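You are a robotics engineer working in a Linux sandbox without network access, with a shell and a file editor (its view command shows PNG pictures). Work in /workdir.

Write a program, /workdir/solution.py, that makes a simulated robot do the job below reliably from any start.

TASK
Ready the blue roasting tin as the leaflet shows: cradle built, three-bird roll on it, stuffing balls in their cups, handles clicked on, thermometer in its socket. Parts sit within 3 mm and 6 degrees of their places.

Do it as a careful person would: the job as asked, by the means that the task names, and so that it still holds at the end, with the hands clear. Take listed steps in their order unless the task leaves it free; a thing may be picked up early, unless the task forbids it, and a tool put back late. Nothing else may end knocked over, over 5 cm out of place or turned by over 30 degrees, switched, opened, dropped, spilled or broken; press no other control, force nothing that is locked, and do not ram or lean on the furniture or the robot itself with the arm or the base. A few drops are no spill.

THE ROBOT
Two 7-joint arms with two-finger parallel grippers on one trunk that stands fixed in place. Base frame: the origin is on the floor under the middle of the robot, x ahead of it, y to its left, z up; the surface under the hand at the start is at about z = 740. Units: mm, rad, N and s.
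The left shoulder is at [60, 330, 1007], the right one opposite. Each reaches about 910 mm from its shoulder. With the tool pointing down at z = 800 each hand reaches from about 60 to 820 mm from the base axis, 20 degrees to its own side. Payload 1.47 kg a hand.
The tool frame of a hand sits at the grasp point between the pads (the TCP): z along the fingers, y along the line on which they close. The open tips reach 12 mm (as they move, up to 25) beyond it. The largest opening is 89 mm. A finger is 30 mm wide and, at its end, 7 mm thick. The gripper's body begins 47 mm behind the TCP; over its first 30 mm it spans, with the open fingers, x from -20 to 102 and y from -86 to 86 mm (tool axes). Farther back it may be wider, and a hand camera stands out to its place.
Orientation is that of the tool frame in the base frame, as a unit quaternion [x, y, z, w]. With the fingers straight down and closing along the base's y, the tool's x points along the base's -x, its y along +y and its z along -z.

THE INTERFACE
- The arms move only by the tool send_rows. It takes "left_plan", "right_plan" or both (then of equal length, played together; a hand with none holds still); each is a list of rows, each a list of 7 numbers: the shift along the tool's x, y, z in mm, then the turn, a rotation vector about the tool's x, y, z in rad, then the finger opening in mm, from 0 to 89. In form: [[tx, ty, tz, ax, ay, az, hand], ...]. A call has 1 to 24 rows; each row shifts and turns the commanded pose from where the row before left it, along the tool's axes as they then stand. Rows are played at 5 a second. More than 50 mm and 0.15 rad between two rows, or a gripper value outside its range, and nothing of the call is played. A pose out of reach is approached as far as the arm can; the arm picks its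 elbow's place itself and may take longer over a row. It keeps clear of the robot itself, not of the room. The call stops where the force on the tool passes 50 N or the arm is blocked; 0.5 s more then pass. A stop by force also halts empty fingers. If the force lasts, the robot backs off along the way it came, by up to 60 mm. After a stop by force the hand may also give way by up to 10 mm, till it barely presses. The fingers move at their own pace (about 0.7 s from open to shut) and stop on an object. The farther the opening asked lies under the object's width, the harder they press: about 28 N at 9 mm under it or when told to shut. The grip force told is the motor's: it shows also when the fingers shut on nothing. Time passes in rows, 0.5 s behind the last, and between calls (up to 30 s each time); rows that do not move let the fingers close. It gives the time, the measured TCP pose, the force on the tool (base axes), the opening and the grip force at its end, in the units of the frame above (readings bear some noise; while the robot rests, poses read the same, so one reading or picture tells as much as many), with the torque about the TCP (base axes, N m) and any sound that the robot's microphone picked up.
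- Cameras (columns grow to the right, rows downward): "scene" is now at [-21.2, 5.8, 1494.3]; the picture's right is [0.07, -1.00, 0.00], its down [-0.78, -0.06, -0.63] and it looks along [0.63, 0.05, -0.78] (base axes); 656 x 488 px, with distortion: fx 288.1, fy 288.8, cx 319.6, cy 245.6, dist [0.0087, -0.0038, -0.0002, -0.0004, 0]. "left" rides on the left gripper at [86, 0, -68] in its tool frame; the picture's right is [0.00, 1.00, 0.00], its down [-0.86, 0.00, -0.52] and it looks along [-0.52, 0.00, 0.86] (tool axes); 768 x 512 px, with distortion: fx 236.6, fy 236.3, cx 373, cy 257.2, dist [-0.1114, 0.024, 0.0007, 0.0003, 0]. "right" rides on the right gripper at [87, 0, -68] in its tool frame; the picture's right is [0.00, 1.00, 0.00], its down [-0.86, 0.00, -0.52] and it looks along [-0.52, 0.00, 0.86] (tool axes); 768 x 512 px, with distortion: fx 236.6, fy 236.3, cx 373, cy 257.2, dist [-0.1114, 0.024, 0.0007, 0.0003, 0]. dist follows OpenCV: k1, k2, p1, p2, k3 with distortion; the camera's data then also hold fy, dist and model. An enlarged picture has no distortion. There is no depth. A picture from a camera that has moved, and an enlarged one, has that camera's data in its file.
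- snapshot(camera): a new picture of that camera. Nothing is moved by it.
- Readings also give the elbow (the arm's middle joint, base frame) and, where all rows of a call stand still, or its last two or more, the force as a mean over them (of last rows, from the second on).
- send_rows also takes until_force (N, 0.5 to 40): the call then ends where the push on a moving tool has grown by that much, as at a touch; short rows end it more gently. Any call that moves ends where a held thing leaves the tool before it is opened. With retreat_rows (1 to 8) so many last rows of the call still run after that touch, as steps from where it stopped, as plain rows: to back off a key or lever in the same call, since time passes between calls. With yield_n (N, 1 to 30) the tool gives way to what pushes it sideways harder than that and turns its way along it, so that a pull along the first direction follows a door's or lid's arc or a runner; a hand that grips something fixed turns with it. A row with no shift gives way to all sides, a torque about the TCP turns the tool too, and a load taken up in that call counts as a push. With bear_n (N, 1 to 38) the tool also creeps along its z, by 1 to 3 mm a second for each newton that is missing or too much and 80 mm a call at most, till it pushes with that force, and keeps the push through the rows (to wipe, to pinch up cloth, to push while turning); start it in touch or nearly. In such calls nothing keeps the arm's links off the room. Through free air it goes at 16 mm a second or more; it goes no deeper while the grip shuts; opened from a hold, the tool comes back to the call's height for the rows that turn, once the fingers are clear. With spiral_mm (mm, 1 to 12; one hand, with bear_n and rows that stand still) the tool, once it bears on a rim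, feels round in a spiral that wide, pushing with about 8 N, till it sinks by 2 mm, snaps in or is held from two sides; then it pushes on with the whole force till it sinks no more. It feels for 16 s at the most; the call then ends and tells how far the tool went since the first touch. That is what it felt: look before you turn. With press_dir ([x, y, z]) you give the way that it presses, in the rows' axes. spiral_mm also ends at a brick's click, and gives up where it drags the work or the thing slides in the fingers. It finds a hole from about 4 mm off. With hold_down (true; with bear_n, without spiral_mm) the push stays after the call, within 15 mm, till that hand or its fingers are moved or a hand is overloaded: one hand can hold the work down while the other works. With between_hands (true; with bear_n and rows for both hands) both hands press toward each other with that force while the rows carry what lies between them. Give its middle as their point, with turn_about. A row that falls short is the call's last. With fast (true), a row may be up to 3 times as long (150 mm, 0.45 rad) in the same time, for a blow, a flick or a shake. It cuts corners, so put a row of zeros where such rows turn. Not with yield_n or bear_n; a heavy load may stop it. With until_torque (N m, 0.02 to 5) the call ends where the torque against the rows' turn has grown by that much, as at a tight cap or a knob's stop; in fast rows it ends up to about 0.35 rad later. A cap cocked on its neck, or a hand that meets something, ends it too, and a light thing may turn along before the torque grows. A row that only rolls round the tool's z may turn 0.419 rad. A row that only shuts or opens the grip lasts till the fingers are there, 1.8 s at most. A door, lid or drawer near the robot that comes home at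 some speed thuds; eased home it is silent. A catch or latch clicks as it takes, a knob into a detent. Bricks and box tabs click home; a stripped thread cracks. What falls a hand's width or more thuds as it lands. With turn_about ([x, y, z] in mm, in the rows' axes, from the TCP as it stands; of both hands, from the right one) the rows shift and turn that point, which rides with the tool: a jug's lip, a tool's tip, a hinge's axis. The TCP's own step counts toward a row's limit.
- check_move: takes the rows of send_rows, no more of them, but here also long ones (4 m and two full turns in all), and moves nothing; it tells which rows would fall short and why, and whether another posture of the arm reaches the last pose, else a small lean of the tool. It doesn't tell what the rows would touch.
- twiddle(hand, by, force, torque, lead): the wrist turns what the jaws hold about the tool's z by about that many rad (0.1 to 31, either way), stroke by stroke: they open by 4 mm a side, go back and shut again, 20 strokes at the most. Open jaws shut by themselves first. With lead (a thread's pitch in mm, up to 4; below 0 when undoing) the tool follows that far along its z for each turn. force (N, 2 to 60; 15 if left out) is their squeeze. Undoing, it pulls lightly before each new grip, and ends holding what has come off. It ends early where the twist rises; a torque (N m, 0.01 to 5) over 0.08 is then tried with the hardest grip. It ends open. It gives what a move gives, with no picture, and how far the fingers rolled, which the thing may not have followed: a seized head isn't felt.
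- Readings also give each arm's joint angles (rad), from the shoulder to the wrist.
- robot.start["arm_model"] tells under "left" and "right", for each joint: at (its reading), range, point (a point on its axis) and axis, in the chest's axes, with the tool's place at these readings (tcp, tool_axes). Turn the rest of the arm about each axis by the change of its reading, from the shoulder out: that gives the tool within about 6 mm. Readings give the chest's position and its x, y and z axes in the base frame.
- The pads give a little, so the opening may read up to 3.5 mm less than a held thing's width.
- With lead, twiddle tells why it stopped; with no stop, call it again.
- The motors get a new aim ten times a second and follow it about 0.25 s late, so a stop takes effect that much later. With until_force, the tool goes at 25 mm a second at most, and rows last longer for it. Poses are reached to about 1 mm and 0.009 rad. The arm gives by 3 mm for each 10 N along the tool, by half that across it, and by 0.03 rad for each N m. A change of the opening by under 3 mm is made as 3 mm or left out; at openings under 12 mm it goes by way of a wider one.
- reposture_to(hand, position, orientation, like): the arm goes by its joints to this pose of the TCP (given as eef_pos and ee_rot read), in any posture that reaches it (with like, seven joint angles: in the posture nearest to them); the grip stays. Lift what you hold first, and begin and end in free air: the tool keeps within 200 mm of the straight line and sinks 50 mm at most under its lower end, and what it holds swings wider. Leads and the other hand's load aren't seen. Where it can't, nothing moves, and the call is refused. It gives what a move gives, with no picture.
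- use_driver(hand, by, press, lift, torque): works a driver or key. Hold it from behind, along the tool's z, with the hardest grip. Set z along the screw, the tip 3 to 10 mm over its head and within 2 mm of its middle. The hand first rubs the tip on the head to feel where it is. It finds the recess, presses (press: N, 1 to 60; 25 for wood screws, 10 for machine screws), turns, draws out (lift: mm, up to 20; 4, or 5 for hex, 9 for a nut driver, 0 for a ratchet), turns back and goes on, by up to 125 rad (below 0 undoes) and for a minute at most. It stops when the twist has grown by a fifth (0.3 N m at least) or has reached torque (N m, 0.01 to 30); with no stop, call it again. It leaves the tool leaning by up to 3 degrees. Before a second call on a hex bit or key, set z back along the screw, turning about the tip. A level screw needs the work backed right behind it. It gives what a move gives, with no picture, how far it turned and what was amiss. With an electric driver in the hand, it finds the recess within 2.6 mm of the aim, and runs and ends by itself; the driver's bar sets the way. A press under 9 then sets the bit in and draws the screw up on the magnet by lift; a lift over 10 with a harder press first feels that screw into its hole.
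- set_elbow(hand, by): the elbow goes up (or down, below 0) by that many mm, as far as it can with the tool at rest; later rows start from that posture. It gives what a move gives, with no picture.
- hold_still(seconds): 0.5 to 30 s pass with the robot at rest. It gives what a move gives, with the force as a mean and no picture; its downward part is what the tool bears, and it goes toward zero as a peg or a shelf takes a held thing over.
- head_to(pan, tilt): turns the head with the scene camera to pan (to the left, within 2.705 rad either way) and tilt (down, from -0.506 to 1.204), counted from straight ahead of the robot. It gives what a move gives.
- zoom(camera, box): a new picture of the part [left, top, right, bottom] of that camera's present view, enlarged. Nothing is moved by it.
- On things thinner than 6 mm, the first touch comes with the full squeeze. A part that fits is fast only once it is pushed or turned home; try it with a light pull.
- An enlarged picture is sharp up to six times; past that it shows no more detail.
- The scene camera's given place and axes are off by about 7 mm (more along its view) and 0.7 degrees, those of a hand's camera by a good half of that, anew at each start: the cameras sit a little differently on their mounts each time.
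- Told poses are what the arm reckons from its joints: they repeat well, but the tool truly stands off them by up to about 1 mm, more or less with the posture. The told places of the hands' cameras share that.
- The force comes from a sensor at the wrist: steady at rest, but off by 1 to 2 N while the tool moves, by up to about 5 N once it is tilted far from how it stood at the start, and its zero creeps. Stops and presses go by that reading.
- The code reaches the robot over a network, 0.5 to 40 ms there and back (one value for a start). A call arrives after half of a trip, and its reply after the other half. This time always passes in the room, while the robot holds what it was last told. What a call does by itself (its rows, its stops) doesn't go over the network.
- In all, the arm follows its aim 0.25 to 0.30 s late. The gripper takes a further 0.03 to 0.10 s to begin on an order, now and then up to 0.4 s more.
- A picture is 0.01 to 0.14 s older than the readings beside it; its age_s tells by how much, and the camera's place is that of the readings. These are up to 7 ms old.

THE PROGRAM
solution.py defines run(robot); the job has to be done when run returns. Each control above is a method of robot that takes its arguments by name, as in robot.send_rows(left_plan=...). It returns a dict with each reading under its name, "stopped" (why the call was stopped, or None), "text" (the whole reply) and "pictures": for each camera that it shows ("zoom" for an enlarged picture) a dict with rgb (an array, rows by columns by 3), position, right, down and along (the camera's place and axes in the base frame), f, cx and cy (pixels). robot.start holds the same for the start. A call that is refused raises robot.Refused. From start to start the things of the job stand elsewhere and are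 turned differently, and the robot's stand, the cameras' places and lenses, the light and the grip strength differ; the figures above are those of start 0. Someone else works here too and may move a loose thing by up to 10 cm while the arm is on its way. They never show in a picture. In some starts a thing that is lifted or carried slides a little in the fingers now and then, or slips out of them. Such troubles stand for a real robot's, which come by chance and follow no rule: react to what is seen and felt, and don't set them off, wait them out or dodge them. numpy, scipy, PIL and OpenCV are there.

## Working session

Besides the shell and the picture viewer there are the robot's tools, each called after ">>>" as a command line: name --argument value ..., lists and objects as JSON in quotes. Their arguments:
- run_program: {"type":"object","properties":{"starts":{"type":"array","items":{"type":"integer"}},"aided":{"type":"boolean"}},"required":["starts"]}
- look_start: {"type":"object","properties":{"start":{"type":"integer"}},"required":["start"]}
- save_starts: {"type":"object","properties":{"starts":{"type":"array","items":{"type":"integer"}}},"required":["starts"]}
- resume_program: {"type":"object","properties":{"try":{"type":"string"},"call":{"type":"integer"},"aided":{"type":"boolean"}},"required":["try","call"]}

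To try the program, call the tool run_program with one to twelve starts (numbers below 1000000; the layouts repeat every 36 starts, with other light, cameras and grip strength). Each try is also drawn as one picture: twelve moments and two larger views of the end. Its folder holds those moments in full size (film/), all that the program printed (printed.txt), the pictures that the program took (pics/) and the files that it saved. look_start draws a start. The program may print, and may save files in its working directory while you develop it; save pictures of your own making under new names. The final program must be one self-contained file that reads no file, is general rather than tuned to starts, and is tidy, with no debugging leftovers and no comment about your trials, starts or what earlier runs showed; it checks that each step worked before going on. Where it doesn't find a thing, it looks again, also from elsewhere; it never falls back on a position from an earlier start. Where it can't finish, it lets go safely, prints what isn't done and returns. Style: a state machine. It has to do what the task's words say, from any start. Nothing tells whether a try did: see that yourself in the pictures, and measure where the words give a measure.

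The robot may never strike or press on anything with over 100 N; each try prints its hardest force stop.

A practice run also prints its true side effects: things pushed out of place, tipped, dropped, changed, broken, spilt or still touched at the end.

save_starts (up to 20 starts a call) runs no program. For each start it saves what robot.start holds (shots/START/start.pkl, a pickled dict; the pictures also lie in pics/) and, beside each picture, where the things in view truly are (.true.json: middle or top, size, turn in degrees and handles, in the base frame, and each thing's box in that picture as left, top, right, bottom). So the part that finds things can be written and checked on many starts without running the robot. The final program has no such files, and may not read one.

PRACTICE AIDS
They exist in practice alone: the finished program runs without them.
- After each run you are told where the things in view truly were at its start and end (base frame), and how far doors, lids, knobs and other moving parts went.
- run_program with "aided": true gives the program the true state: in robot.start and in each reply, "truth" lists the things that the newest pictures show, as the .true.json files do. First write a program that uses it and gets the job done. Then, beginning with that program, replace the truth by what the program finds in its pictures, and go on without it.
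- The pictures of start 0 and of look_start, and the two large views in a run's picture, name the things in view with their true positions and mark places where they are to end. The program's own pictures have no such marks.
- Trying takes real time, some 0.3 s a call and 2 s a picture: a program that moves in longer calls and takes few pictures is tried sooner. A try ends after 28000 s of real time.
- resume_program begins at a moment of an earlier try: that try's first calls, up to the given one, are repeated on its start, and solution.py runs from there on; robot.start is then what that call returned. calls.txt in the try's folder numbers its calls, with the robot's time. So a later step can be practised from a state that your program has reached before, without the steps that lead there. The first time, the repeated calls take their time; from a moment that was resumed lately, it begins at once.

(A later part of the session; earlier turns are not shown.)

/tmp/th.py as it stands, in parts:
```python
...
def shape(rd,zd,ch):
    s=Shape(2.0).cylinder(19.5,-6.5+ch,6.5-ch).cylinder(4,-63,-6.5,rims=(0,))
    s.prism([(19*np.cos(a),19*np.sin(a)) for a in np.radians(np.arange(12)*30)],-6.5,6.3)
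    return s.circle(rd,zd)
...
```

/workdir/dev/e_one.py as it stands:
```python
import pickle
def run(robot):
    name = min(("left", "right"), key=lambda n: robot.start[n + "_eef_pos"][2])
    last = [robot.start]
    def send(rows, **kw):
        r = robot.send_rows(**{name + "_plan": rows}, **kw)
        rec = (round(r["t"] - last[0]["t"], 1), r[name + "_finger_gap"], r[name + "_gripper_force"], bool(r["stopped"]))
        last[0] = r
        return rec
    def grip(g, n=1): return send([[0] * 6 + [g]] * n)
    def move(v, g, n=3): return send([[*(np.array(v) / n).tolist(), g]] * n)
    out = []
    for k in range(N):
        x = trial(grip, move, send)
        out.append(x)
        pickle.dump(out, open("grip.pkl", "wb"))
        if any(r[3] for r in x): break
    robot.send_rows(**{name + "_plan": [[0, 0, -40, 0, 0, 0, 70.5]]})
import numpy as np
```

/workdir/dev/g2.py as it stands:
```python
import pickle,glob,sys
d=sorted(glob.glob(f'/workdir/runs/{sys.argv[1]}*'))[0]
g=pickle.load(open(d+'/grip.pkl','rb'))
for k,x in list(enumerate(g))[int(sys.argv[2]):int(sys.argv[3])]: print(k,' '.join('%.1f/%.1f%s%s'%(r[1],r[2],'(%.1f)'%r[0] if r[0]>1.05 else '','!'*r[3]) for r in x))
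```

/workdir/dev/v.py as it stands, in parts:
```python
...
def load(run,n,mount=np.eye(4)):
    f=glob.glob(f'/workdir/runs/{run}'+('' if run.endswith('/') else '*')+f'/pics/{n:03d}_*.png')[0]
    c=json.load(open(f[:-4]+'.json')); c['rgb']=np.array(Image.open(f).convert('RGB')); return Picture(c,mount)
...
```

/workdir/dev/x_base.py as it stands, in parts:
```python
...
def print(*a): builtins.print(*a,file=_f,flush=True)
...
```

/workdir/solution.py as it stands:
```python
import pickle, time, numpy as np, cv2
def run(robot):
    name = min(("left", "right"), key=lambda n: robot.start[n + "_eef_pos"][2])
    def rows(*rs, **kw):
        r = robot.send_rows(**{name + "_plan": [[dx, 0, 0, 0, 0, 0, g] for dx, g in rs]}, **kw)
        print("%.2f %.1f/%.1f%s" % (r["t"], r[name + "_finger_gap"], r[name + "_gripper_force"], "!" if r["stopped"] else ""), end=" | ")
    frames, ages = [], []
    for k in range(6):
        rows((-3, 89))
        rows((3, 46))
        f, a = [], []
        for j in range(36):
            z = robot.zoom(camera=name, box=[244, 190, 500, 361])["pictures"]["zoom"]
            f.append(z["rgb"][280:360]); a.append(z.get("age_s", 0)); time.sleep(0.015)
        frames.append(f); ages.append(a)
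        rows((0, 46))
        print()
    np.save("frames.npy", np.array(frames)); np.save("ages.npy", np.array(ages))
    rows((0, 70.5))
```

>>> resume_program --try "042_start14" --call 291

```text
start 14: the program ran to its end; ended at 540 s after 235 calls; force stops 0; side effects: roast roll broken; picture: runs/049_start14/film.png
truly, at the start (base frame, mm): blue roasting tin middle [615.0, 60.0, 758.0], turned -90.0 degrees; cradle frame middle [558.0, 309.0, 791.0], turned -89.0 degrees; cradle frame middle [559.0, 261.0, 791.0], turned -89.0 degrees; cradle rod middle [659.0, 336.0, 759.0], turned -89.0 degrees; cradle rod middle [691.0, 337.0, 759.0], turned -89.0 degrees; cradle rod middle [723.0, 337.0, 759.0], turned -89.0 degrees; cradle rod middle [755.0, 338.0, 759.0], turned -89.0 degrees; cradle rod middle [787.0, 338.0, 759.0], turned -89.0 degrees; three-bird roll middle [679.0, -240.0, 772.0], turned -90.0 degrees; stuffing ball middle [535.0, -143.0, 759.0], turned -129.0 degrees; stuffing ball middle [354.0, -267.0, 755.0], turned -70.0 degrees; stuffing ball middle [350.0, -40.0, 755.0], turned -55.0 degrees; stuffing ball middle [411.0, -117.0, 755.0], turned 7.0 degrees; stuffing ball middle [414.0, 102.0, 755.0], turned 24.0 degrees; stuffing ball middle [435.0, -254.0, 755.0], turned -151.0 degrees; stuffing ball middle [615.0, -326.0, 759.0], turned 88.0 degrees
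truly, at the end (base frame, mm): blue roasting tin middle [615.0, 60.0, 758.0], turned -90.0 degrees; cradle frame middle [615.0, -35.0, 787.0], turned -90.0 degrees; cradle frame middle [615.0, 155.0, 787.0], turned -90.0 degrees; cradle rod middle [615.0, 61.0, 770.0], turned 90.0 degrees; cradle rod middle [636.0, 60.0, 780.0], turned 90.0 degrees; cradle rod middle [594.0, 60.0, 780.0], turned 90.0 degrees; cradle rod middle [657.0, 61.0, 786.0], turned 90.0 degrees; cradle rod middle [574.0, 61.0, 786.0], turned 90.0 degrees; three-bird roll middle [679.0, -235.0, 772.0], turned -90.0 degrees; stuffing ball middle [535.0, -143.0, 759.0], turned -129.0 degrees; stuffing ball middle [354.0, -267.0, 755.0], turned -70.0 degrees; stuffing ball middle [350.0, -40.0, 755.0], turned -55.0 degrees; stuffing ball middle [411.0, -117.0, 755.0], turned 7.0 degrees; stuffing ball middle [414.0, 102.0, 755.0], turned 24.0 degrees; stuffing ball middle [435.0, -254.0, 755.0], turned -151.0 degrees; stuffing ball middle [615.0, -326.0, 759.0], turned 88.0 degrees
506.80 88.8/0.0 | 508.20 47.7/5.5 | 510.80 47.7/5.8 | 
512.10 88.5/0.0 | 514.00 49.5/9.3! | 517.10 49.2/1.3! | 
519.20 88.8/0.2 | 520.60 44.1/4.2 | 523.20 44.4/5.3 | 
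524.50 88.8/0.1 | 525.80 46.5/1.8 | 528.50 46.5/2.1 | 
529.80 88.8/0.1 | 531.10 44.4/3.4 | 533.80 44.4/4.2 | 
534.50 88.8/0.0 | 535.90 46.8/3.4 | 538.50 46.8/3.1 | 
539.50 70.8/0.1 |
```

```bash
cd /workdir && python3 - <<'E'
import numpy as np, cv2
F=np.load('runs/049_start14/frames.npy'); A=np.load('runs/049_start14/ages.npy'); print(F.shape, A[0][:8])
sl=np.hstack([cv2.resize(np.vstack([F[k,j,36:40,140:630] for j in range(F.shape[1])]),(245,432),interpolation=cv2.INTER_AREA) for k in range(F.shape[0])])
cv2.imwrite('m1.png',sl[:,:,::-1])
for k in range(F.shape[0]):
    out=[]
    for j in range(F.shape[1]):
        g=F[k,j,36:40].mean((0,2)); dark=np.nonzero(g[100:680]<55)[0]
        out.append((dark.max()-dark.min()))
    print(k,' '.join('%d'%v for v in out))
E
```

```text
(6, 36, 80, 768, 3) [0.027 0.053 0.047 0.043 0.036 0.053 0.036 0.029]
0 386 386 386 386 386 386 386 386 386 386 386 386 386 386 386 386 386 386 386 386 386 386 386 386 386 386 386 386 386 386 386 386 386 386 386 386
1 398 394 387 383 378 376 374 373 366 356 353 347 346 377 390 389 380 382 383 384 384 383 379 376 374 371 369 359 358 374 400 426 434 434 434 412
2 364 364 364 364 364 363 363 363 364 363 364 364 364 364 364 365 365 365 365 365 365 365 365 365 365 365 366 366 365 366 366 366 366 366 366 366
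3 379 379 379 379 379 379 379 379 379 379 379 379 379 379 379 379 379 379 379 379 379 379 379 379 379 379 379 379 379 379 379 379 379 379 379 379
4 367 367 367 366 366 366 366 366 366 366 366 366 366 366 366 366 366 366 366 366 366 366 366 366 366 366 366 366 366 367 367 367 367 367 367 367
5 381 381 381 381 381 381 381 381 381 381 381 381 381 381 381 382 382 381 381 381 381 381 381 381 382 381 382 381 382 381 381 381 381 382 381 381
```

```bash
cd /workdir && (cat dev/e_one.py; cat <<'E'
N = 20
K = [0]
def trial(grip, move, send):
    if K[0] == 0: move([0, 0, -5.5, 0, 0, 0], 70.5)
    K[0] += 1
    x = [grip(45.5), grip(45.5)]
    grip(70.5)
    return x
E
) > solution.py
```

```text
(no output)
```

>>> resume_program --try "042_start14" --call 291

```text
start 14: the program ran to its end; ended at 517 s after 11 calls; force stops 0; side effects: roast roll broken; picture: runs/050_start14/film.png
truly, at the start (base frame, mm): blue roasting tin middle [615.0, 60.0, 758.0], turned -90.0 degrees; cradle frame middle [558.0, 309.0, 791.0], turned -89.0 degrees; cradle frame middle [559.0, 261.0, 791.0], turned -89.0 degrees; cradle rod middle [659.0, 336.0, 759.0], turned -89.0 degrees; cradle rod middle [691.0, 337.0, 759.0], turned -89.0 degrees; cradle rod middle [723.0, 337.0, 759.0], turned -89.0 degrees; cradle rod middle [755.0, 338.0, 759.0], turned -89.0 degrees; cradle rod middle [787.0, 338.0, 759.0], turned -89.0 degrees; three-bird roll middle [679.0, -240.0, 772.0], turned -90.0 degrees; stuffing ball middle [535.0, -143.0, 759.0], turned -129.0 degrees; stuffing ball middle [354.0, -267.0, 755.0], turned -70.0 degrees; stuffing ball middle [350.0, -40.0, 755.0], turned -55.0 degrees; stuffing ball middle [411.0, -117.0, 755.0], turned 7.0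 degrees; stuffing ball middle [414.0, 102.0, 755.0], turned 24.0 degrees; stuffing ball middle [435.0, -254.0, 755.0], turned -151.0 degrees; stuffing ball middle [615.0, -326.0, 759.0], turned 88.0 degrees
truly, at the end (base frame, mm): blue roasting tin middle [615.0, 60.0, 758.0], turned -90.0 degrees; cradle frame middle [615.0, -35.0, 787.0], turned -90.0 degrees; cradle frame middle [615.0, 155.0, 787.0], turned -90.0 degrees; cradle rod middle [615.0, 61.0, 770.0], turned 90.0 degrees; cradle rod middle [636.0, 60.0, 780.0], turned 90.0 degrees; cradle rod middle [594.0, 60.0, 780.0], turned 90.0 degrees; cradle rod middle [657.0, 61.0, 786.0], turned 90.0 degrees; cradle rod middle [574.0, 61.0, 786.0], turned 90.0 degrees; three-bird roll middle [680.0, -240.0, 772.0], turned -90.0 degrees; stuffing ball middle [535.0, -143.0, 759.0], turned -129.0 degrees; stuffing ball middle [354.0, -267.0, 755.0], turned -70.0 degrees; stuffing ball middle [350.0, -40.0, 755.0], turned -55.0 degrees; stuffing ball middle [411.0, -117.0, 755.0], turned 7.0 degrees; stuffing ball middle [414.0, 102.0, 755.0], turned 24.0 degrees; stuffing ball middle [435.0, -254.0, 755.0], turned -151.0 degrees; stuffing ball middle [615.0, -326.0, 759.0], turned 88.0 degrees
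```

```bash
cd /workdir && python3 dev/g2.py 050 0 30 | tr '\n' '|'; (cat dev/e_one.py; cat <<'E'
N = 20
K = [0]
def trial(grip, move, send):
    if K[0] == 0: move([0, 0, 14, 0, 0, 0], 70.5)
    K[0] += 1
    x = [grip(45.5), grip(45.5)]
    grip(70.5)
    return x
E
) > solution.py
```

```text
0 47.1/5.7(1.2) 47.1/5.7|1 47.1/5.5 46.5/6.4|2 44.7/19.3(1.2) 46.8/2.8!|
```

>>> resume_program --try "042_start14" --call 291

```text
start 14: the program ran to its end; ended at 514 s after 8 calls; force stops 0; side effects: roast roll broken; picture: runs/051_start14/film.png
truly, at the start (base frame, mm): blue roasting tin middle [615.0, 60.0, 758.0], turned -90.0 degrees; cradle frame middle [558.0, 309.0, 791.0], turned -89.0 degrees; cradle frame middle [559.0, 261.0, 791.0], turned -89.0 degrees; cradle rod middle [659.0, 336.0, 759.0], turned -89.0 degrees; cradle rod middle [691.0, 337.0, 759.0], turned -89.0 degrees; cradle rod middle [723.0, 337.0, 759.0], turned -89.0 degrees; cradle rod middle [755.0, 338.0, 759.0], turned -89.0 degrees; cradle rod middle [787.0, 338.0, 759.0], turned -89.0 degrees; three-bird roll middle [679.0, -240.0, 772.0], turned -90.0 degrees; stuffing ball middle [535.0, -143.0, 759.0], turned -129.0 degrees; stuffing ball middle [354.0, -267.0, 755.0], turned -70.0 degrees; stuffing ball middle [350.0, -40.0, 755.0], turned -55.0 degrees; stuffing ball middle [411.0, -117.0, 755.0], turned 7.0 degrees; stuffing ball middle [414.0, 102.0, 755.0], turned 24.0 degrees; stuffing ball middle [435.0, -254.0, 755.0], turned -151.0 degrees; stuffing ball middle [615.0, -326.0, 759.0], turned 88.0 degrees
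truly, at the end (base frame, mm): blue roasting tin middle [615.0, 60.0, 758.0], turned -90.0 degrees; cradle frame middle [615.0, -35.0, 787.0], turned -90.0 degrees; cradle frame middle [615.0, 155.0, 787.0], turned -90.0 degrees; cradle rod middle [615.0, 61.0, 770.0], turned 90.0 degrees; cradle rod middle [636.0, 60.0, 780.0], turned 90.0 degrees; cradle rod middle [594.0, 60.0, 780.0], turned 90.0 degrees; cradle rod middle [657.0, 61.0, 786.0], turned 90.0 degrees; cradle rod middle [574.0, 61.0, 786.0], turned 90.0 degrees; three-bird roll middle [679.0, -240.0, 772.0], turned -90.0 degrees; stuffing ball middle [535.0, -143.0, 759.0], turned -129.0 degrees; stuffing ball middle [354.0, -267.0, 755.0], turned -70.0 degrees; stuffing ball middle [350.0, -40.0, 755.0], turned -55.0 degrees; stuffing ball middle [411.0, -117.0, 755.0], turned 7.0 degrees; stuffing ball middle [414.0, 102.0, 755.0], turned 24.0 degrees; stuffing ball middle [435.0, -254.0, 755.0], turned -151.0 degrees; stuffing ball middle [615.0, -326.0, 759.0], turned 88.0 degrees
```

```bash
cd /workdir && python3 dev/g2.py 051 0 30 | tr '\n' '|'
```

```text
0 46.8/5.3(1.2) 47.1/5.5|1 45.6/11.7(1.1) 47.1/2.4!|
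```

```bash
cd /workdir && (cat dev/e_one.py | sed 's/if any(r\[3\] for r in x): break/pass/'; cat <<'E'
P = [([49, 49, 46], {}), ([46, 46.4, 46, 46.4, 46, 46.4, 46], {}), ([46], dict(fast=True)), ([43, 46], {}), ([52, 52, 49, 49, 46], {}), ([46, 49, 46, 49, 46], {}), ([46] * 8, {}), ([46], {})]
N = 112
K = [0]
def trial(grip, move, send):
    gs, kw = P[K[0] % len(P)]
    K[0] += 1
    x = [send([[0] * 6 + [float(g)] for g in gs], **kw), grip(46), grip(46)]
    grip(70.5)
    return x
E
) > solution.py; cat > dev/g3.py <<'E'
import pickle,glob,sys
d=sorted(glob.glob(f'/workdir/runs/{sys.argv[1]}*'))[0]; n=int(sys.argv[2]); A=float(sys.argv[3])
g=pickle.load(open(d+'/grip.pkl','rb'))
for p in range(n):
    print(p,' '.join('X' if any(r[3] for r in x) else '%.0f'%(x[-1][1]-A-x[-1][2]/2.8+0.01) for x in g[p::n]),'  dur',' '.join('%.1f'%x[0][0] for x in g[p::n]))
E
```

```text
(no output)
```

>>> resume_program --try "042_start14" --call 291

```text
start 14: the program ran to its end; ended at 1033 s after 449 calls; force stops 0; side effects: roast roll broken; picture: runs/052_start14/film.png
truly, at the start (base frame, mm): blue roasting tin middle [615.0, 60.0, 758.0], turned -90.0 degrees; cradle frame middle [558.0, 309.0, 791.0], turned -89.0 degrees; cradle frame middle [559.0, 261.0, 791.0], turned -89.0 degrees; cradle rod middle [659.0, 336.0, 759.0], turned -89.0 degrees; cradle rod middle [691.0, 337.0, 759.0], turned -89.0 degrees; cradle rod middle [723.0, 337.0, 759.0], turned -89.0 degrees; cradle rod middle [755.0, 338.0, 759.0], turned -89.0 degrees; cradle rod middle [787.0, 338.0, 759.0], turned -89.0 degrees; three-bird roll middle [679.0, -240.0, 772.0], turned -90.0 degrees; stuffing ball middle [535.0, -143.0, 759.0], turned -129.0 degrees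; stuffing ball middle [354.0, -267.0, 755.0], turned -70.0 degrees; stuffing ball middle [350.0, -40.0, 755.0], turned -55.0 degrees; stuffing ball middle [411.0, -117.0, 755.0], turned 7.0 degrees; stuffing ball middle [414.0, 102.0, 755.0], turned 24.0 degrees; stuffing ball middle [435.0, -254.0, 755.0], turned -151.0 degrees; stuffing ball middle [615.0, -326.0, 759.0], turned 88.0 degrees
truly, at the end (base frame, mm): blue roasting tin middle [615.0, 60.0, 758.0], turned -90.0 degrees; cradle frame middle [615.0, -35.0, 787.0], turned -90.0 degrees; cradle frame middle [615.0, 155.0, 787.0], turned -90.0 degrees; cradle rod middle [615.0, 61.0, 770.0], turned 90.0 degrees; cradle rod middle [636.0, 60.0, 780.0], turned 90.0 degrees; cradle rod middle [594.0, 60.0, 780.0], turned 90.0 degrees; cradle rod middle [657.0, 61.0, 786.0], turned 90.0 degrees; cradle rod middle [574.0, 61.0, 786.0], turned 90.0 degrees; three-bird roll middle [678.0, -238.0, 772.0], turned -89.0 degrees; stuffing ball middle [535.0, -143.0, 759.0], turned -129.0 degrees; stuffing ball middle [354.0, -267.0, 755.0], turned -70.0 degrees; stuffing ball middle [350.0, -40.0, 755.0], turned -55.0 degrees; stuffing ball middle [411.0, -117.0, 755.0], turned 7.0 degrees; stuffing ball middle [414.0, 102.0, 755.0], turned 24.0 degrees; stuffing ball middle [435.0, -254.0, 755.0], turned -151.0 degrees; stuffing ball middle [615.0, -326.0, 759.0], turned 88.0 degrees
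```

```bash
cd /workdir && python3 dev/g3.py 052 8 46; python3 dev/g2.py 052 0 17
```

```text
0 -2 X X X -3 X X X X -3 -3 X X X   dur 2.3 1.9 1.9 1.9 1.6 1.9 1.9 1.9 1.9 2.2 1.5 1.9 2.1 1.4
1 -3 -0 -0 -3 -3 -0 -0 -0 -0 -0 -0 -0 -3 X   dur 2.1 2.4 2.6 2.4 3.2 2.4 2.4 2.3 2.4 2.4 2.6 2.5 2.3 1.6
2 -0 -0 -0 -3 -0 -0 -0 -1 -0 X -0 -0 -0 -0   dur 1.2 1.2 0.9 1.2 1.2 1.1 1.2 1.2 1.2 1.7 1.2 1.2 1.0 1.2
3 X -3 -3 -1 -1 -3 -1 X -0 -3 X X X X   dur 2.3 1.2 1.1 2.9 2.8 1.1 2.7 2.0 3.3 1.1 1.9 2.1 1.9 2.1
4 X X X -2 -2 X X X X X -3 -2 -2 -3   dur 2.6 2.3 2.2 1.8 3.0 2.2 2.3 2.4 2.4 2.3 1.8 1.8 1.7 1.8
5 X -2 X -2 X X X -0 X -0 -0 -1 X X   dur 2.6 3.3 2.6 2.5 2.9 2.4 3.0 2.5 2.8 2.2 2.3 2.3 2.6 2.6
6 -0 -0 -3 -3 -0 -3 -0 X -0 X -0 -0 -0 -0   dur 3.5 2.6 2.6 2.5 2.6 2.3 2.5 1.8 2.5 1.7 2.3 2.6 2.6 2.6
7 -3 -1 -3 -0 -0 -0 -0 -3 -0 X -0 -1 -1 -1   dur 1.1 2.0 1.2 1.4 1.2 1.1 0.9 1.2 1.2 1.7 0.9 1.2 1.2 1.2
0 46.8/5.5(2.3) 45.9/4.1 45.9/4.3
1 44.7/5.9(2.1) 44.7/5.9 44.7/6.1
2 47.1/3.4(1.2) 47.1/4.1 47.1/3.8
3 45.6/12.6(2.3) 48.0/4.8! 45.3/3.5
4 48.3/5.5(2.6)! 46.5/5.7(1.1)! 45.3/2.8
5 46.5/6.2(2.6)! 47.1/3.3! 49.5/1.7!
6 47.1/3.2(3.5) 47.1/3.6 47.1/3.6
7 43.5/4.3(1.1) 43.5/4.2 44.1/4.1
8 46.8/2.8(1.9)! 46.5/2.2 46.5/2.8
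9 46.8/3.3(2.4) 46.8/2.5 46.8/2.7
10 46.8/3.0(1.2) 46.8/3.3 46.8/2.6
11 44.4/4.1(1.2) 44.4/4.0 44.4/4.1
12 47.1/7.9(2.3)! 53.1/1.9! 46.8/3.0
13 44.7/3.5(3.3) 44.4/3.0 44.4/2.5
14 46.5/3.4(2.6) 46.5/2.4 46.5/2.8
15 46.8/4.0(2.0) 46.8/3.7 46.8/3.8
16 48.3/3.2(1.9)! 45.6/3.0 45.6/3.3
```

```bash
cd /workdir && python3 build.py && wc -l src/*.py && cat src/80_job.py
```

```text
2464 lines
    82 src/10_geom.py
    47 src/15_dev.py
   128 src/20_shape.py
   128 src/25_parts.py
   166 src/27_kinds.py
   210 src/30_picture.py
   205 src/35_find.py
   153 src/40_arm.py
   185 src/50_hand.py
   262 src/60_world.py
   306 src/70_plan.py
   592 src/80_job.py
  2464 total
# ---------------------------------------------------------------- the job

PATIENCE, TOLERANCE = 8, 2.1
PATIENCE = 5  #dev
ROUND_THE_TIN = [(0, 0), (-240, 130), (-240, -130), (0, 280), (0, -280), (170, 130), (170, -130), (-240, 360), (-240, -360)]
PROBES = [(0.0, 0.0)] + [radius * turn(Z, angle)[:2, 0] for radius, step in ((1.6, 60), (3.1, 36))
                         for angle in range(0, 360, step)]


class State(Enum):
    START = auto()
    CALIBRATE = auto()
    SURVEY = auto()
    SEARCH = auto()
    CONFIRM = auto()
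    CHOOSE = auto()
    AIM = auto()
    DRAG = auto()
    GRASP = auto()
    LIFT = auto()
    CARRY = auto()
    SEAT = auto()
    RELEASE = auto()
    CLICK = auto()
    CHECK = auto()
    INSPECT = auto()
    RECOVER = auto()
    FINISH = auto()
    DONE = auto()


def round_about(thing, margin):
    """Points that frame a thing in a picture."""
    skin = thing.kind.shape.skin
    return carry(thing.pose, list(itertools.product(*zip(skin.min(0) - margin, skin.max(0) + margin))))


def squared_up(T):
    """The pose (tool frame) of a part, once the pads have centred it and pressed its sides flat against them."""
    normal = T[:3, np.abs(T[1, :3]).argmax()]
    out = twist([0, 0, 0, *np.degrees(np.cross(normal * np.sign(normal[1]), Y))]) @ T
    out[:3, 3] = T[:3, 3]
    return out


class Job:
    """The state machine. Each state is a method that returns the next state; a Setback leads to RECOVER.

    setbacks, and shifts of parts on the table, are counted since the last part went in. seen is the held part's pose as
    the hand's camera last had it. leads are spots near which a missing part may be, and suspects may be such parts."""

    def __init__(self, robot):
        self.robot = robot
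        self.hands = [Hand(robot, "left"), Hand(robot, "right")]
        self.scene = Camera(robot, "scene")
        self.world = World(tuple(self.hands))
        self.move = self.seen = self.trouble = None
        self.calibrated, self.setbacks, self.shifts = False, 0, 0
        self.inspections, self.leads, self.suspects = [], [], []

    def run(self, state=State.START):
        while state is not State.DONE:
            log("==", state.name); checkpoint(self, state)  #dev
            try:
                state = getattr(self, state.name.lower())()
            except Exception as setback:
                if not isinstance(setback, Setback): import traceback; traceback.print_exc()  #dev
                log("SETBACK", setback); print("setback in", state.name, setback)  #dev
                self.trouble, state = setback, State.FINISH if state is State.RECOVER else State.RECOVER

    # ------------------------------------------------------------ moving and looking

    @property
    def hand(self):
        return self.hands[0]

    def use(self, hand):
        """Makes this the working hand, with the other one out of the way."""
        if hand is not self.hand:
            self.park()
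            self.world.move_tin(self.world.tin.pose @ inverse(self.hand.bias) @ hand.bias)
            self.hands.reverse()

    def swing(self, goal):
        if not self.hand.swing_to(goal):
            raise Setback("the arm was stopped on its way")

    def park(self):
        if not self.hand.parked:
            self.travel(self.hand.gate)
            self.swing(self.hand.rest)
            self.hand.parked = True

    def travel(self, goal):
        """Takes the working hand to goal on a clear path, and brings an elbow that has drifted back up."""
        hand, held, clutter = self.hand, self.world.held, self.world.clutter()
        if hand.parked:
            hand.parked = False
            self.swing(hand.gate)
        if goal is hand.aim:
            return
        legs = plan_path(hand, goal, clutter, carry(held.pose, held.kind.shape.skin[::2]) if held else None)
        if legs is None:
            raise Setback("there is no clear way for the arm")
        for stretch in stretches(legs):
            if not hand.follow(stretch, 160 if held else 220):
                raise Setback("the arm was stopped on its way")
            drift = np.linalg.norm(hand.elbow - posture(hand.side, hand.aim)[1])
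            if drift > np.clip(clutter.round_arm(hand.side, hand.aim) - 20, 25, 70):
                hand.swing_to(hand.aim)

    def overview(self):
        self.park()
        pose, pictures = camera_pose(self.scene.lens), []
        for xs, ys in itertools.product(((150, 530), (530, 930)), ((-520, -140), (-140, 240), (240, 640))):
            pictures.append(self.scene.picture(pose, list(itertools.product(xs, ys, (TABLE, TABLE + 40)))))
        return Overview(from_above(pictures, (120, -560), (1000, 700)))

    def beside(self, hover, step):
        """A free pose about step (tool axes) from hover, on either side; hover itself if there is none."""
        hand, clutter = self.hand, self.world.clutter()
        poses = (raised(hover, up) @ shift(*np.multiply(step, share)) for up in (0, 20) for share in (1, -1, 0.6, -0.6))
        return next((T for T in poses if strain(hand.side, T) < 9 and clutter.round(hand.side, T, hand.opening) > 12),
                    hover)

    def look(self, points, *poses):
        pictures = []
        for T in poses:
            self.travel(T)
            pictures.append(self.hand.picture(points))
        return pictures

    def find_tin_in(self, picture, span):
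        T = self.world.fit([picture], self.world.tin, span)
        if T is None:
            raise Setback("the tin isn't where it was")
        return T

    def sight_tin(self, pictures):
        """Blends these pictures into what is known of the tin's pose (if it has moved, they alone count).

        The cameras' poses are then shifted to match, so that the pictures measure against the tin."""
        world = self.world
        T = world.fit(pictures, world.tin, [6, 6, 1, 0.2, 0.2, 2])
        if T is None or support(pictures, TIN.shape, T) < 0.45:
            raise Setback("the tin isn't where it was")
        change = untwist(inverse(world.tin.pose) @ T)
        world.sightings = 1 if np.linalg.norm(change[:2]) > 4 or abs(change[5]) > 1.2 else world.sightings + 1
        world.move_tin(world.tin.pose @ twist(change * max(1 / world.sightings, 0.4)))
        for picture in pictures:
            picture.pose = world.tin.pose @ inverse(T) @ picture.pose

    # ------------------------------------------------------------ states: getting to know the table

    def start(self):
        for hand in self.hands:
            hand.parked = hand.parked or (hand.swing_to(hand.gate) and hand.swing_to(hand.rest))
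        view = self.overview()
        self.world.room.pose = self.world.find_room(view.picture, 170)
        self.world.find_leaflets(view)
        self.world.find_tin(view)
        return State.CALIBRATE

    def calibrate(self):
        """Corrects the mounts of all cameras by their views of the tin, and measures where the side wall stands."""
        world, tin, reckoned = self.world, self.world.tin, {}
        corner = carry(world.room.pose, [(-40, 40, 0), (-40, -400, 0), (550, 40, 0)])
        for hand in world.hands:
            self.use(hand)
            hand.opening, views = 89.0, []
            for distance, twist_by in ((280, 0), (240, 75), (240, -75)):
                T = viewpoint(hand, world.clutter(), tin.pose[:3, 3], distance, twist_by)
                if T is not None:
                    picture, = self.look(np.r_[round_about(tin, 25), carry(T, FINGERS.points)], T)
                    slide = 18 if views else 48
                    views.append((picture, self.find_tin_in(picture, [slide, slide, 16, 0.7, 0.7, 3])))
                    world.move_tin(views[-1][1])
            if not views:
                raise Setback("the tin is out of reach")
            fingers = finger_views([picture for picture, _ in views])
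            hand.camera.mount, off, tip = calibrate(
                (TIN.shape, [20, 20, 0, 0.2, 0.2, 3], [(picture, tin.pose, T) for picture, T in views]),
                (FINGERS, [0.3, 0.3, 0.3, 0, 0, 0], fingers))
            proofs = [support([picture], TIN.shape, tin.pose @ off) for picture, _ in views]
            proofs.append(np.mean([support([picture], FINGERS, tool @ tip) for picture, tool, _ in fingers]))
            log("mount", hand.name, untwist(hand.camera.mount), pv(tin.pose @ off), "tip", tip[:3, 3], np.round(proofs, 2))  #dev
            if min(proofs) < 0.45 or np.linalg.norm(tip[:3, 3]) > 5:
                raise Setback("the views of the tin and of the fingers don't agree")
            world.move_tin(tin.pose @ off)
            hand.move_tip(tip)
            reckoned[hand] = tin.pose
            if hand.side > 0:
                world.room.pose = world.find_room(*self.look(corner, hand.gate), 45)
        for hand in world.hands:
            hand.bias = inverse(tin.pose) @ reckoned[hand]
        self.park()
        of_tin, of_room = (self.scene.picture(camera_pose(self.scene.lens), points) for points in (round_about(tin, 50), corner))
        self.scene.mount, *_ = calibrate(
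            (TIN.shape, [0.3, 0.3, 0.3, 0.05, 0.05, 0.1], [(of_tin, tin.pose, self.find_tin_in(of_tin, [48, 48, 0, 0, 0, 3]))]),
            (ROOM.shape, [1, 1, 0.3, 0, 0, 0.1], [(of_room, world.room.pose, world.find_room(of_room, 45))]))
        log("mount scene", untwist(self.scene.mount))  #dev
        self.calibrated, world.sightings = True, 1
        return State.SURVEY

    def survey(self):
        world, view = self.world, self.overview()
        world.find_leaflets(view)
        world.find_tin(view)
        world.forget_absent(view)
        self.suspects += world.find_parts(view)
        self.leads += list(world.tin.pose[:2, 3] + ROUND_THE_TIN)
        return State.CARRY if world.held else State.CHOOSE

    def look_round(self, point, distance, frame):
        """Pictures of the points in frame, from several sides of point, with the handiest hand; none if it is out of reach."""
        for hand in sorted(self.hands, key=lambda hand: np.linalg.norm(point - shoulder(hand.side)) - 150 * (hand is self.hand)):
            poses = [viewpoint(hand, self.world.clutter(), point, distance, twist_by) for twist_by in (65, 0, -65)]
            poses = [T for T in poses if T is not None]
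            if len(poses) > 1:
                self.use(hand)
                hand.opening = 89.0
                return self.look(frame, *poses)
        return []

    @property
    def certainty(self):
        """The proof at which a part that was missing counts as found."""
        return 0.52 - 0.02 * self.setbacks

    def search(self):
        """Looks at the table round the next lead, for all that is missing or has shifted."""
        world, point = self.world, np.r_[self.leads.pop(0)[:2], TABLE]
        pictures = self.look_round(point, 290, point + list(itertools.product((-170, 170), (-170, 170), [0])))
        if pictures:
            log("searching", point, [p.number for p in pictures]); _SEARCHES.append((_plain(self, {}, self.robot), point, [(p.number, p.pose, p.tool, p.fingers) for p in pictures])); pickle.dump(_SEARCHES, open("searches.pkl", "wb"))  #dev
            world.take_stock(pictures)
            for kind in PARTS:
                self.suspects += world.find_strays(pictures, kind, point, 190, self.certainty + 0.08)
        return State.CHOOSE

    def confirm(self):
        """Takes a close look at what may be a missing part."""
        thing = self.suspects.pop(0)
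        point = thing.pose[:3, 3]
        pictures = self.look_round(point, 230, round_about(thing, 35)) if self.world.missing(thing.kind) else []
        if pictures:
            log("searching", point, [p.number for p in pictures], "close", thing.kind.name); _SEARCHES.append((_plain(self, {}, self.robot), point, [(p.number, p.pose, p.tool, p.fingers) for p in pictures])); pickle.dump(_SEARCHES, open("searches.pkl", "wb"))  #dev
            self.world.find_strays(pictures, thing.kind, point, 35, self.certainty)
        return State.CHOOSE

    def choose(self):
        world = self.world
        if self.suspects:
            return State.CONFIRM
        if self.leads and any(map(world.missing, PARTS)):
            return State.SEARCH
        world.adopt()
        place, self.leads = world.due(), []
        stage = place and place.kind
        if stage in (ROLL, HANDLE, None) and stage not in self.inspections:
            self.inspections.append(stage)
            return State.INSPECT
        if not place:
            return State.FINISH
        if world.missing(place.kind):
            raise Setback(f"a {place.kind.name} is not in sight")
        if self.shifts > PATIENCE:
            raise Setback(f"shifting the {place.kind.name} doesn't bring it within reach")
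        things = [thing for thing in world.loose if thing.kind is place.kind]
        astray = [thing for thing in things if world.in_tin(thing.pose[:3, 3])]
        self.move = plan_step(world, self.hands, astray or things, place) or plan_step(world, self.hands, things, place)
        if not self.move:
            self.lose_sight_of((astray or things)[0], "can't be brought to its place")
        log("move", self.move.hand.name, place.kind.name, pv(self.move.pick), "->", pv(self.move.put), self.move.place is not None)  #dev
        return State.AIM

    # ------------------------------------------------------------ states: taking a part

    def lose_sight_of(self, thing, why="isn't where it was"):
        self.world.loose.remove(thing)
        self.world.doubts.append(thing)
        self.leads.append(thing.pose[:3, 3])
        raise Setback(f"the {thing.kind.name} {why}")

    def aim(self):
        world, thing, hover = self.world, self.move.thing, backed(self.move.pick)
        self.use(self.move.hand)
        self.hand.opening = self.move.opening
        pictures = self.look(round_about(thing, 22), self.beside(hover, thing.kind.sidestep), hover)
        T = world.fit(pictures, thing, level_span(thing.pose, 10, 6, 3, 1), level_span(thing.pose, 6, 4, 6, 8))
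        if T is None:
            self.lose_sight_of(thing)
        thing.pose = T
        planned, self.move = self.move, plan_step(world, [self.hand], [thing], world.due())
        if not self.move or (planned.grip and not self.move.grip):
            self.shifts += 1
            return State.CHOOSE
        return State.GRASP if self.move.grip else State.DRAG

    def approach(self):
        """Brings the open fingers to the move's pick pose, with a last look at the part on the way."""
        hand, move, thing = self.hand, self.move, self.move.thing
        hand.opening = move.opening
        if max(apart(hand.aim, backed(move.pick))) > 8:
            self.travel(backed(move.pick))
        hand.go(backed(move.pick, 32))
        pictures = [hand.picture(round_about(thing, 15))]
        if self.world.share_shown(pictures, thing) > 0.35:
            T = self.world.fit(pictures, thing, level_span(thing.pose, 8, 5))
            if T is None or apart(T, thing.pose)[0] > 4:
                hand.go(backed(move.pick))
                self.lose_sight_of(thing)
        if hand.feel(move.pick, 15, 4) and hand.pose[2, 3] > move.pick[2, 3] + (1.5 if move.grip else 5.5):
            hand.go(backed(move.pick))
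            raise Setback("the fingers met something on their way down")

    def drag(self):
        hand, move = self.hand, self.move
        self.approach()
        for _ in range(6):
            if not hand.feel(raised(move.put, hand.aim[2, 3] - move.put[2, 3]), 25, 14):
                break
        hand.go(backed(hand.aim))
        self.world.loose.remove(move.thing)
        self.leads.append(move.put[:3, 3])
        self.shifts += 1
        return State.SURVEY

    def grasp(self):
        world, hand, move, kind = self.world, self.hand, self.move, self.move.thing.kind
        self.approach()
        if move.grip.sink and not hand.stopped:
            hand.feel(backed(move.pick, -move.grip.sink), 3, 1.5)
        if kind.squeeze:
            hand.pinch(move.grip.width - kind.bite, kind.squeeze)
        else:
            hand.open_to(move.grip.width - kind.bite)
        if not self.gripping():
            hand.open_to(move.opening)
            hand.go(backed(move.pick))
            raise Setback(f"the fingers missed the {kind.name}")
        world.loose.remove(move.thing)
        world.held = held = Thing(kind, inverse(hand.pose) @ move.pick @ inverse(move.grip.pose))
        log("held", untwist(held.pose @ move.grip.pose))  #dev
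        held.pose[1, 3] = inverse(move.grip.pose)[1, 3]
        if kind in (FRAME, HANDLE):
            held.pose = squared_up(held.pose)
        if kind is not BALL:
            self.seen = self.fit_held(self.picture_held(), held.pose, (2.5, 1.5, 2.5), (0.7, 1.5, 0.7))
        return State.LIFT

    def gripping(self):
        return 2.5 < self.hand.gap < self.move.grip.width + 3 and self.hand.squeeze > 1

    def picture_held(self):
        held = self.world.held
        return self.hand.picture(round_about(Thing(held.kind, self.hand.pose @ held.pose), 10))

    def fit_held(self, picture, pose, slides, turns):
        """The held part's pose in the tool frame as the picture has it, within slides and turns (tool axes) of pose."""
        kind, axes = self.world.held.kind, np.abs(pose[:3, :3].T).round(1)
        T = self.world.fit([picture], Thing(kind.squashed or kind, picture.tool @ pose), np.r_[axes @ slides, axes @ turns])
        if T is not None: log("  in hand", untwist(inverse(picture.tool) @ T @ self.move.grip.pose))  #dev
        return pose if T is None else inverse(picture.tool) @ T

    def has_slid(self):
        """Whether the held part has moved in the fingers since it was last seen; if so, its pose is corrected."""
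        held = self.world.held
        if not self.gripping():
            raise Setback(f"the {held.kind.name} has slipped out of the fingers")
        if held.kind is BALL:
            return False
        picture, shape = self.picture_held(), (held.kind.squashed or held.kind).shape
        poses = [self.seen, self.fit_held(picture, self.seen, (5, 0, 5), (0, 5, 0)),
                 self.fit_held(picture, self.seen, (15, 0, 15), (0, 25, 0))]
        proofs = [support([picture], shape, picture.tool @ pose) for pose in poses]
        log("  slid?", np.round(proofs, 2))  #dev
        now = poses[np.argmax(proofs - np.array([0, 0.08, 0.13]))]
        if now is self.seen:
            return False
        log("SLID", untwist(now @ inverse(self.seen))); print("slid", held.kind.name, untwist(now @ inverse(self.seen)).round(1))  #dev
        held.pose, self.seen = now @ inverse(self.seen) @ held.pose, now
        return True

    def lift(self):
        hand = self.hand
        if not hand.go(raised(hand.aim, 50), 60):
            raise Setback(f"the {self.world.held.kind.name} didn't come up")
        self.has_slid()
        return State.CARRY

    # ------------------------------------------------------------ states: putting it in its place

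    def goal_aside(self):
        """Where to lay the held part down on the table, or None."""
        world, move, held = self.world, self.move, self.world.held
        planned = move.put @ inverse(move.grip.pose)
        for spots in ([planned] * move.shifts, rest_spots(world, Thing(held.kind, planned))):
            goals = [T @ twin for T in spots for twin in held.kind.twins]
            goal = plan_put(world, self.hand, move.grip.width, goals) if goals else None
            if goal is not None:
                return goal
        return None

    def carry(self):
        world, hand, move, held = self.world, self.hand, self.move, self.world.held
        seat = None if move.grip.rough else plan_put(world, hand, move.grip.width, seats(world, world.due()))
        afresh = held.kind is not FRAME and self.setbacks % 3 == 2
        aside = self.goal_aside() if seat is None or afresh else None
        goal, move.place = (seat, world.due()) if aside is None else (aside, None)
        if goal is None:
            raise Setback(f"there is nowhere to put the {held.kind.name}")
        move.put = goal @ inverse(held.pose)
        self.travel(raised(move.put, 50))
        if move.place:
            on_tin = inverse(world.tin.pose) @ goal
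            self.sight_tin([hand.picture(round_about(world.tin, 10))])
            goal = world.tin.pose @ on_tin
            if held.kind is HANDLE:
                goal = self.over_pegs(goal)
        if self.has_slid():
            return State.CARRY
        move.put = goal @ inverse(held.pose)
        return State.SEAT

    def over_pegs(self, goal):
        """A handle's goal, set over the pegs of its frame as they stand: a frame can lean in its slot."""
        world, hover = self.world, self.hand.aim
        frame = min((part for part in world.placed if part.kind is FRAME), key=lambda part: apart(part.pose, goal)[0])
        pictures = self.look(round_about(frame, 8), self.beside(hover, (0, 45, 0)), self.beside(hover, (0, -45, 0)))
        self.travel(hover)
        T = world.fit(pictures, frame, [2, 2, 2, 0.3, 3, 0.6])
        if T is None:
            raise Setback("a frame isn't in its slot")
        return flat(*carry(T, (0, 0, 87))[:2], goal[2, 3], yaw_of(goal) + wrap(yaw_of(T) - yaw_of(frame.pose)))

    def seat(self):
        hand, move, kind = self.hand, self.move, self.world.held.kind
        entry = move.place.entry if move.place else 3
        if move.place and kind is FRAME:
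            self.tip_in()
        elif move.place and kind in (HANDLE, THERMOMETER):
            self.enter(raised(move.put, entry + 3), 9)
        elif move.place and kind is BALL:
            if self.enter(raised(move.put, 24), 19):
                hand.feel(raised(move.put, 5), 3, 2)
        else:
            hand.settle(raised(move.put, entry + 4))
        if not (move.place and kind is HANDLE):
            hand.feel(raised(hand.aim, move.put[2, 3] - hand.aim[2, 3] - 2.5), *{BALL: (3, 2), ROLL: (3, 3)}.get(kind, (5, 5)))
        height = hand.pose[2, 3] - move.put[2, 3]
        log("seat height", height, "error", hand.pose[:2, 3] - move.put[:2, 3])  #dev
        if not self.gripping():
            raise Setback(f"the {kind.name} has slipped out of the fingers")
        if move.place and height > (4 if kind is FRAME else 7):
            raise Setback(f"the {kind.name} doesn't go down into its place")
        if move.place and kind is THERMOMETER:
            deeper = (raised(move.put, -depth) for depth in (18, 12, 6))
            hand.feel(next((T for T in deeper if self.world.clutter().round_hand(T, hand.gap + 6) > 1.5), hand.aim), 8, 4)
        return State.RELEASE

    def enter(self, above, depth):
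        """Lowers the held part from above by depth; where it is stopped, tries again to the side. True if it had to."""
        hand = self.hand
        for probe in PROBES:
            hand.settle(shift(*probe) @ above)
            if not hand.feel(raised(hand.aim, -depth), 3, 5):
                log("entered at", probe)  #dev
                return any(probe)
            hand.go(raised(hand.aim, above[2, 3] - hand.aim[2, 3]), 30)
            if not self.gripping():
                break
        raise Setback(f"the {self.world.held.kind.name} doesn't find its way in")

    def tip_in(self):
        """Enters a frame in its slot: one corner first, along to the slot's end, and then the other corner."""
        hand, held = self.hand, self.world.held
        frame = self.move.put @ held.pose
        end = -np.sign(frame[:3, 1] @ (frame[:3, 3] - shoulder(hand.side)))

        def tool(inset, height, tilt):
            corner = shift(0, end * 57.8)
            return frame @ corner @ shift(0, -end * inset, height) @ turn(X, -end * tilt) @ inverse(held.pose @ corner)

        self.enter(tool(2.5, 23, 3.5), 8.5)
        correction = shift(*(hand.aim[:3, 3] - tool(2.5, 14.5, 3.5)[:3, 3]))
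        hand.feel(correction @ tool(-1.5, 14.5, 3.5), 3, 2.5)
        correction = shift(*(hand.aim[:3, 3] - tool(0, 14.5, 3.5)[:3, 3]))
        hand.feel(correction @ tool(0, 14.5, 0), 6, 6)
        log("tipped in", correction[:3, 3], hand.pose[2, 3] - self.move.put[2, 3])  #dev

    def release(self):
        world, hand, move = self.world, self.hand, self.move
        move.thing.pose, world.held = hand.pose @ world.held.pose, None
        world.loose.append(move.thing)
        hand.open_to(move.grip.width + move.thing.kind.slack)
        hand.go(backed(hand.aim, 25), 40)
        hand.go(backed(hand.aim, 45))
        if move.place:
            return State.CLICK if move.thing.kind is HANDLE else State.CHECK
        self.shifts += 1
        self.setbacks += self.setbacks % 3 == 2
        return State.CHOOSE

    def click(self):
        """Presses a handle home with the shut fingers: at its middle, and if need be toward each end."""
        hand, hover, handle = self.hand, self.hand.aim, self.move.thing
        lowest = carry(hover, (-13 * np.clip(10 * hover[2, 0], -1, 1), 0, fingertips(0)))
        hand.open_to(0)
        for along in (0, 35, -35):
            above = shift(*(carry(handle.pose, (along, 0, 12)) - lowest)) @ hover
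            hand.go(above)
            clicked = hand.feel(raised(above, -14), 5, 4) and (hand.snapped or hand.press(32))
            log("click", clicked, hand.pose[2, 3] - above[2, 3])  #dev
            hand.go(above, 40)
            if clicked:
                break
        hand.opening = self.move.opening
        hand.go(hover)
        handle.pose = raised(handle.pose, -self.move.place.drop)
        if not clicked:
            raise Setback("the handle doesn't click on")
        return State.CHECK

    def check(self):
        hover, place = self.hand.aim, self.move.place
        self.world.install(self.move.thing, place)
        pictures = self.look(round_about(self.world.tin, 10), hover, self.beside(hover, place.kind.sidestep))
        self.sight_tin(pictures)
        if not self.world.verify(pictures, place, TOLERANCE + 0.2 * self.setbacks):
            self.leads.append(self.world.tin.pose[:3, 3])
            raise Setback(f"the {place.kind.name} doesn't sit right")
        self.setbacks = self.shifts = 0
        return State.CHOOSE

    def inspect(self):
        """Another look at the uppermost parts, which only lie in their places and could have been shifted since."""
        world, hand = self.world, self.hand
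        poses = (viewpoint(hand, world.clutter(), carry(world.tin.pose, (x, 0, 20)), 250) for x in (-50, 50))
        pictures = self.look(round_about(world.tin, 10), *(T for T in poses if T is not None))
        if pictures:
            self.sight_tin(pictures)
            bare = any(thing.kind is ROLL and not world.in_tin(thing.pose[:3, 3]) for thing in world.loose)
            topped = any(part.kind is HANDLE for part in world.placed)
            world.verify_shown(pictures, (FRAME, ROD) if bare else (ROLL, BALL), 4.2 if topped else 3.0)
            self.leads.append(world.tin.pose[:3, 3])
        return State.CHOOSE

    # ------------------------------------------------------------ states: trouble, and the end

    def recover(self):
        world, hand = self.world, self.hand
        self.setbacks += 1
        if self.move:
            self.move.hand.failures += [self.move.put] if world.held else [self.move.pick]
        dropped = world.held and not self.gripping()
        if dropped:
            print("LOST", world.held.kind.name, hand.pose[:3, 3].round(), _CALLS[0]); log("LOST", world.held.kind.name)  #dev
            world.held, self.leads = None, [hand.pose[:3, 3]]
        if not hand.parked and hand.aim[2, 3] < TABLE + 150:
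            hand.feel(within_reach(hand.side, raised(hand.aim, 40)), 25, 15)
        if self.setbacks > PATIENCE:
            return State.FINISH
        if not self.calibrated:
            return State.START
        if dropped:
            return State.INSPECT
        return State.CHOOSE if self.leads and not world.held else State.SURVEY

    def finish(self):
        world, hand = self.world, self.hand
        if world.held:
            with suppress(Exception):
                goal = self.goal_aside()
                self.travel(tool_pose((*free_spots(world)[0], 900), 0) if goal is None
                            else raised(goal @ inverse(world.held.pose), 30))
            with suppress(Exception):
                if not hand.parked:
                    hand.feel(raised(hand.aim, TABLE - carry(hand.aim, world.held.skin)[:, 2].min()), 15, 4)
                    hand.open_to(self.move.opening)
                    hand.go(backed(hand.aim))
                    world.held = None
        with suppress(Exception):
            self.park()
        undone = Counter(place.kind.name for place in world.places if not place.part)
        if undone:
            print(f"Stopped because {self.trouble}. Not in place:", ", ".join(f"{n} x {name}" for name, n in undone.items()))
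        return State.DONE


def run(robot):
    Job(robot).run()
```

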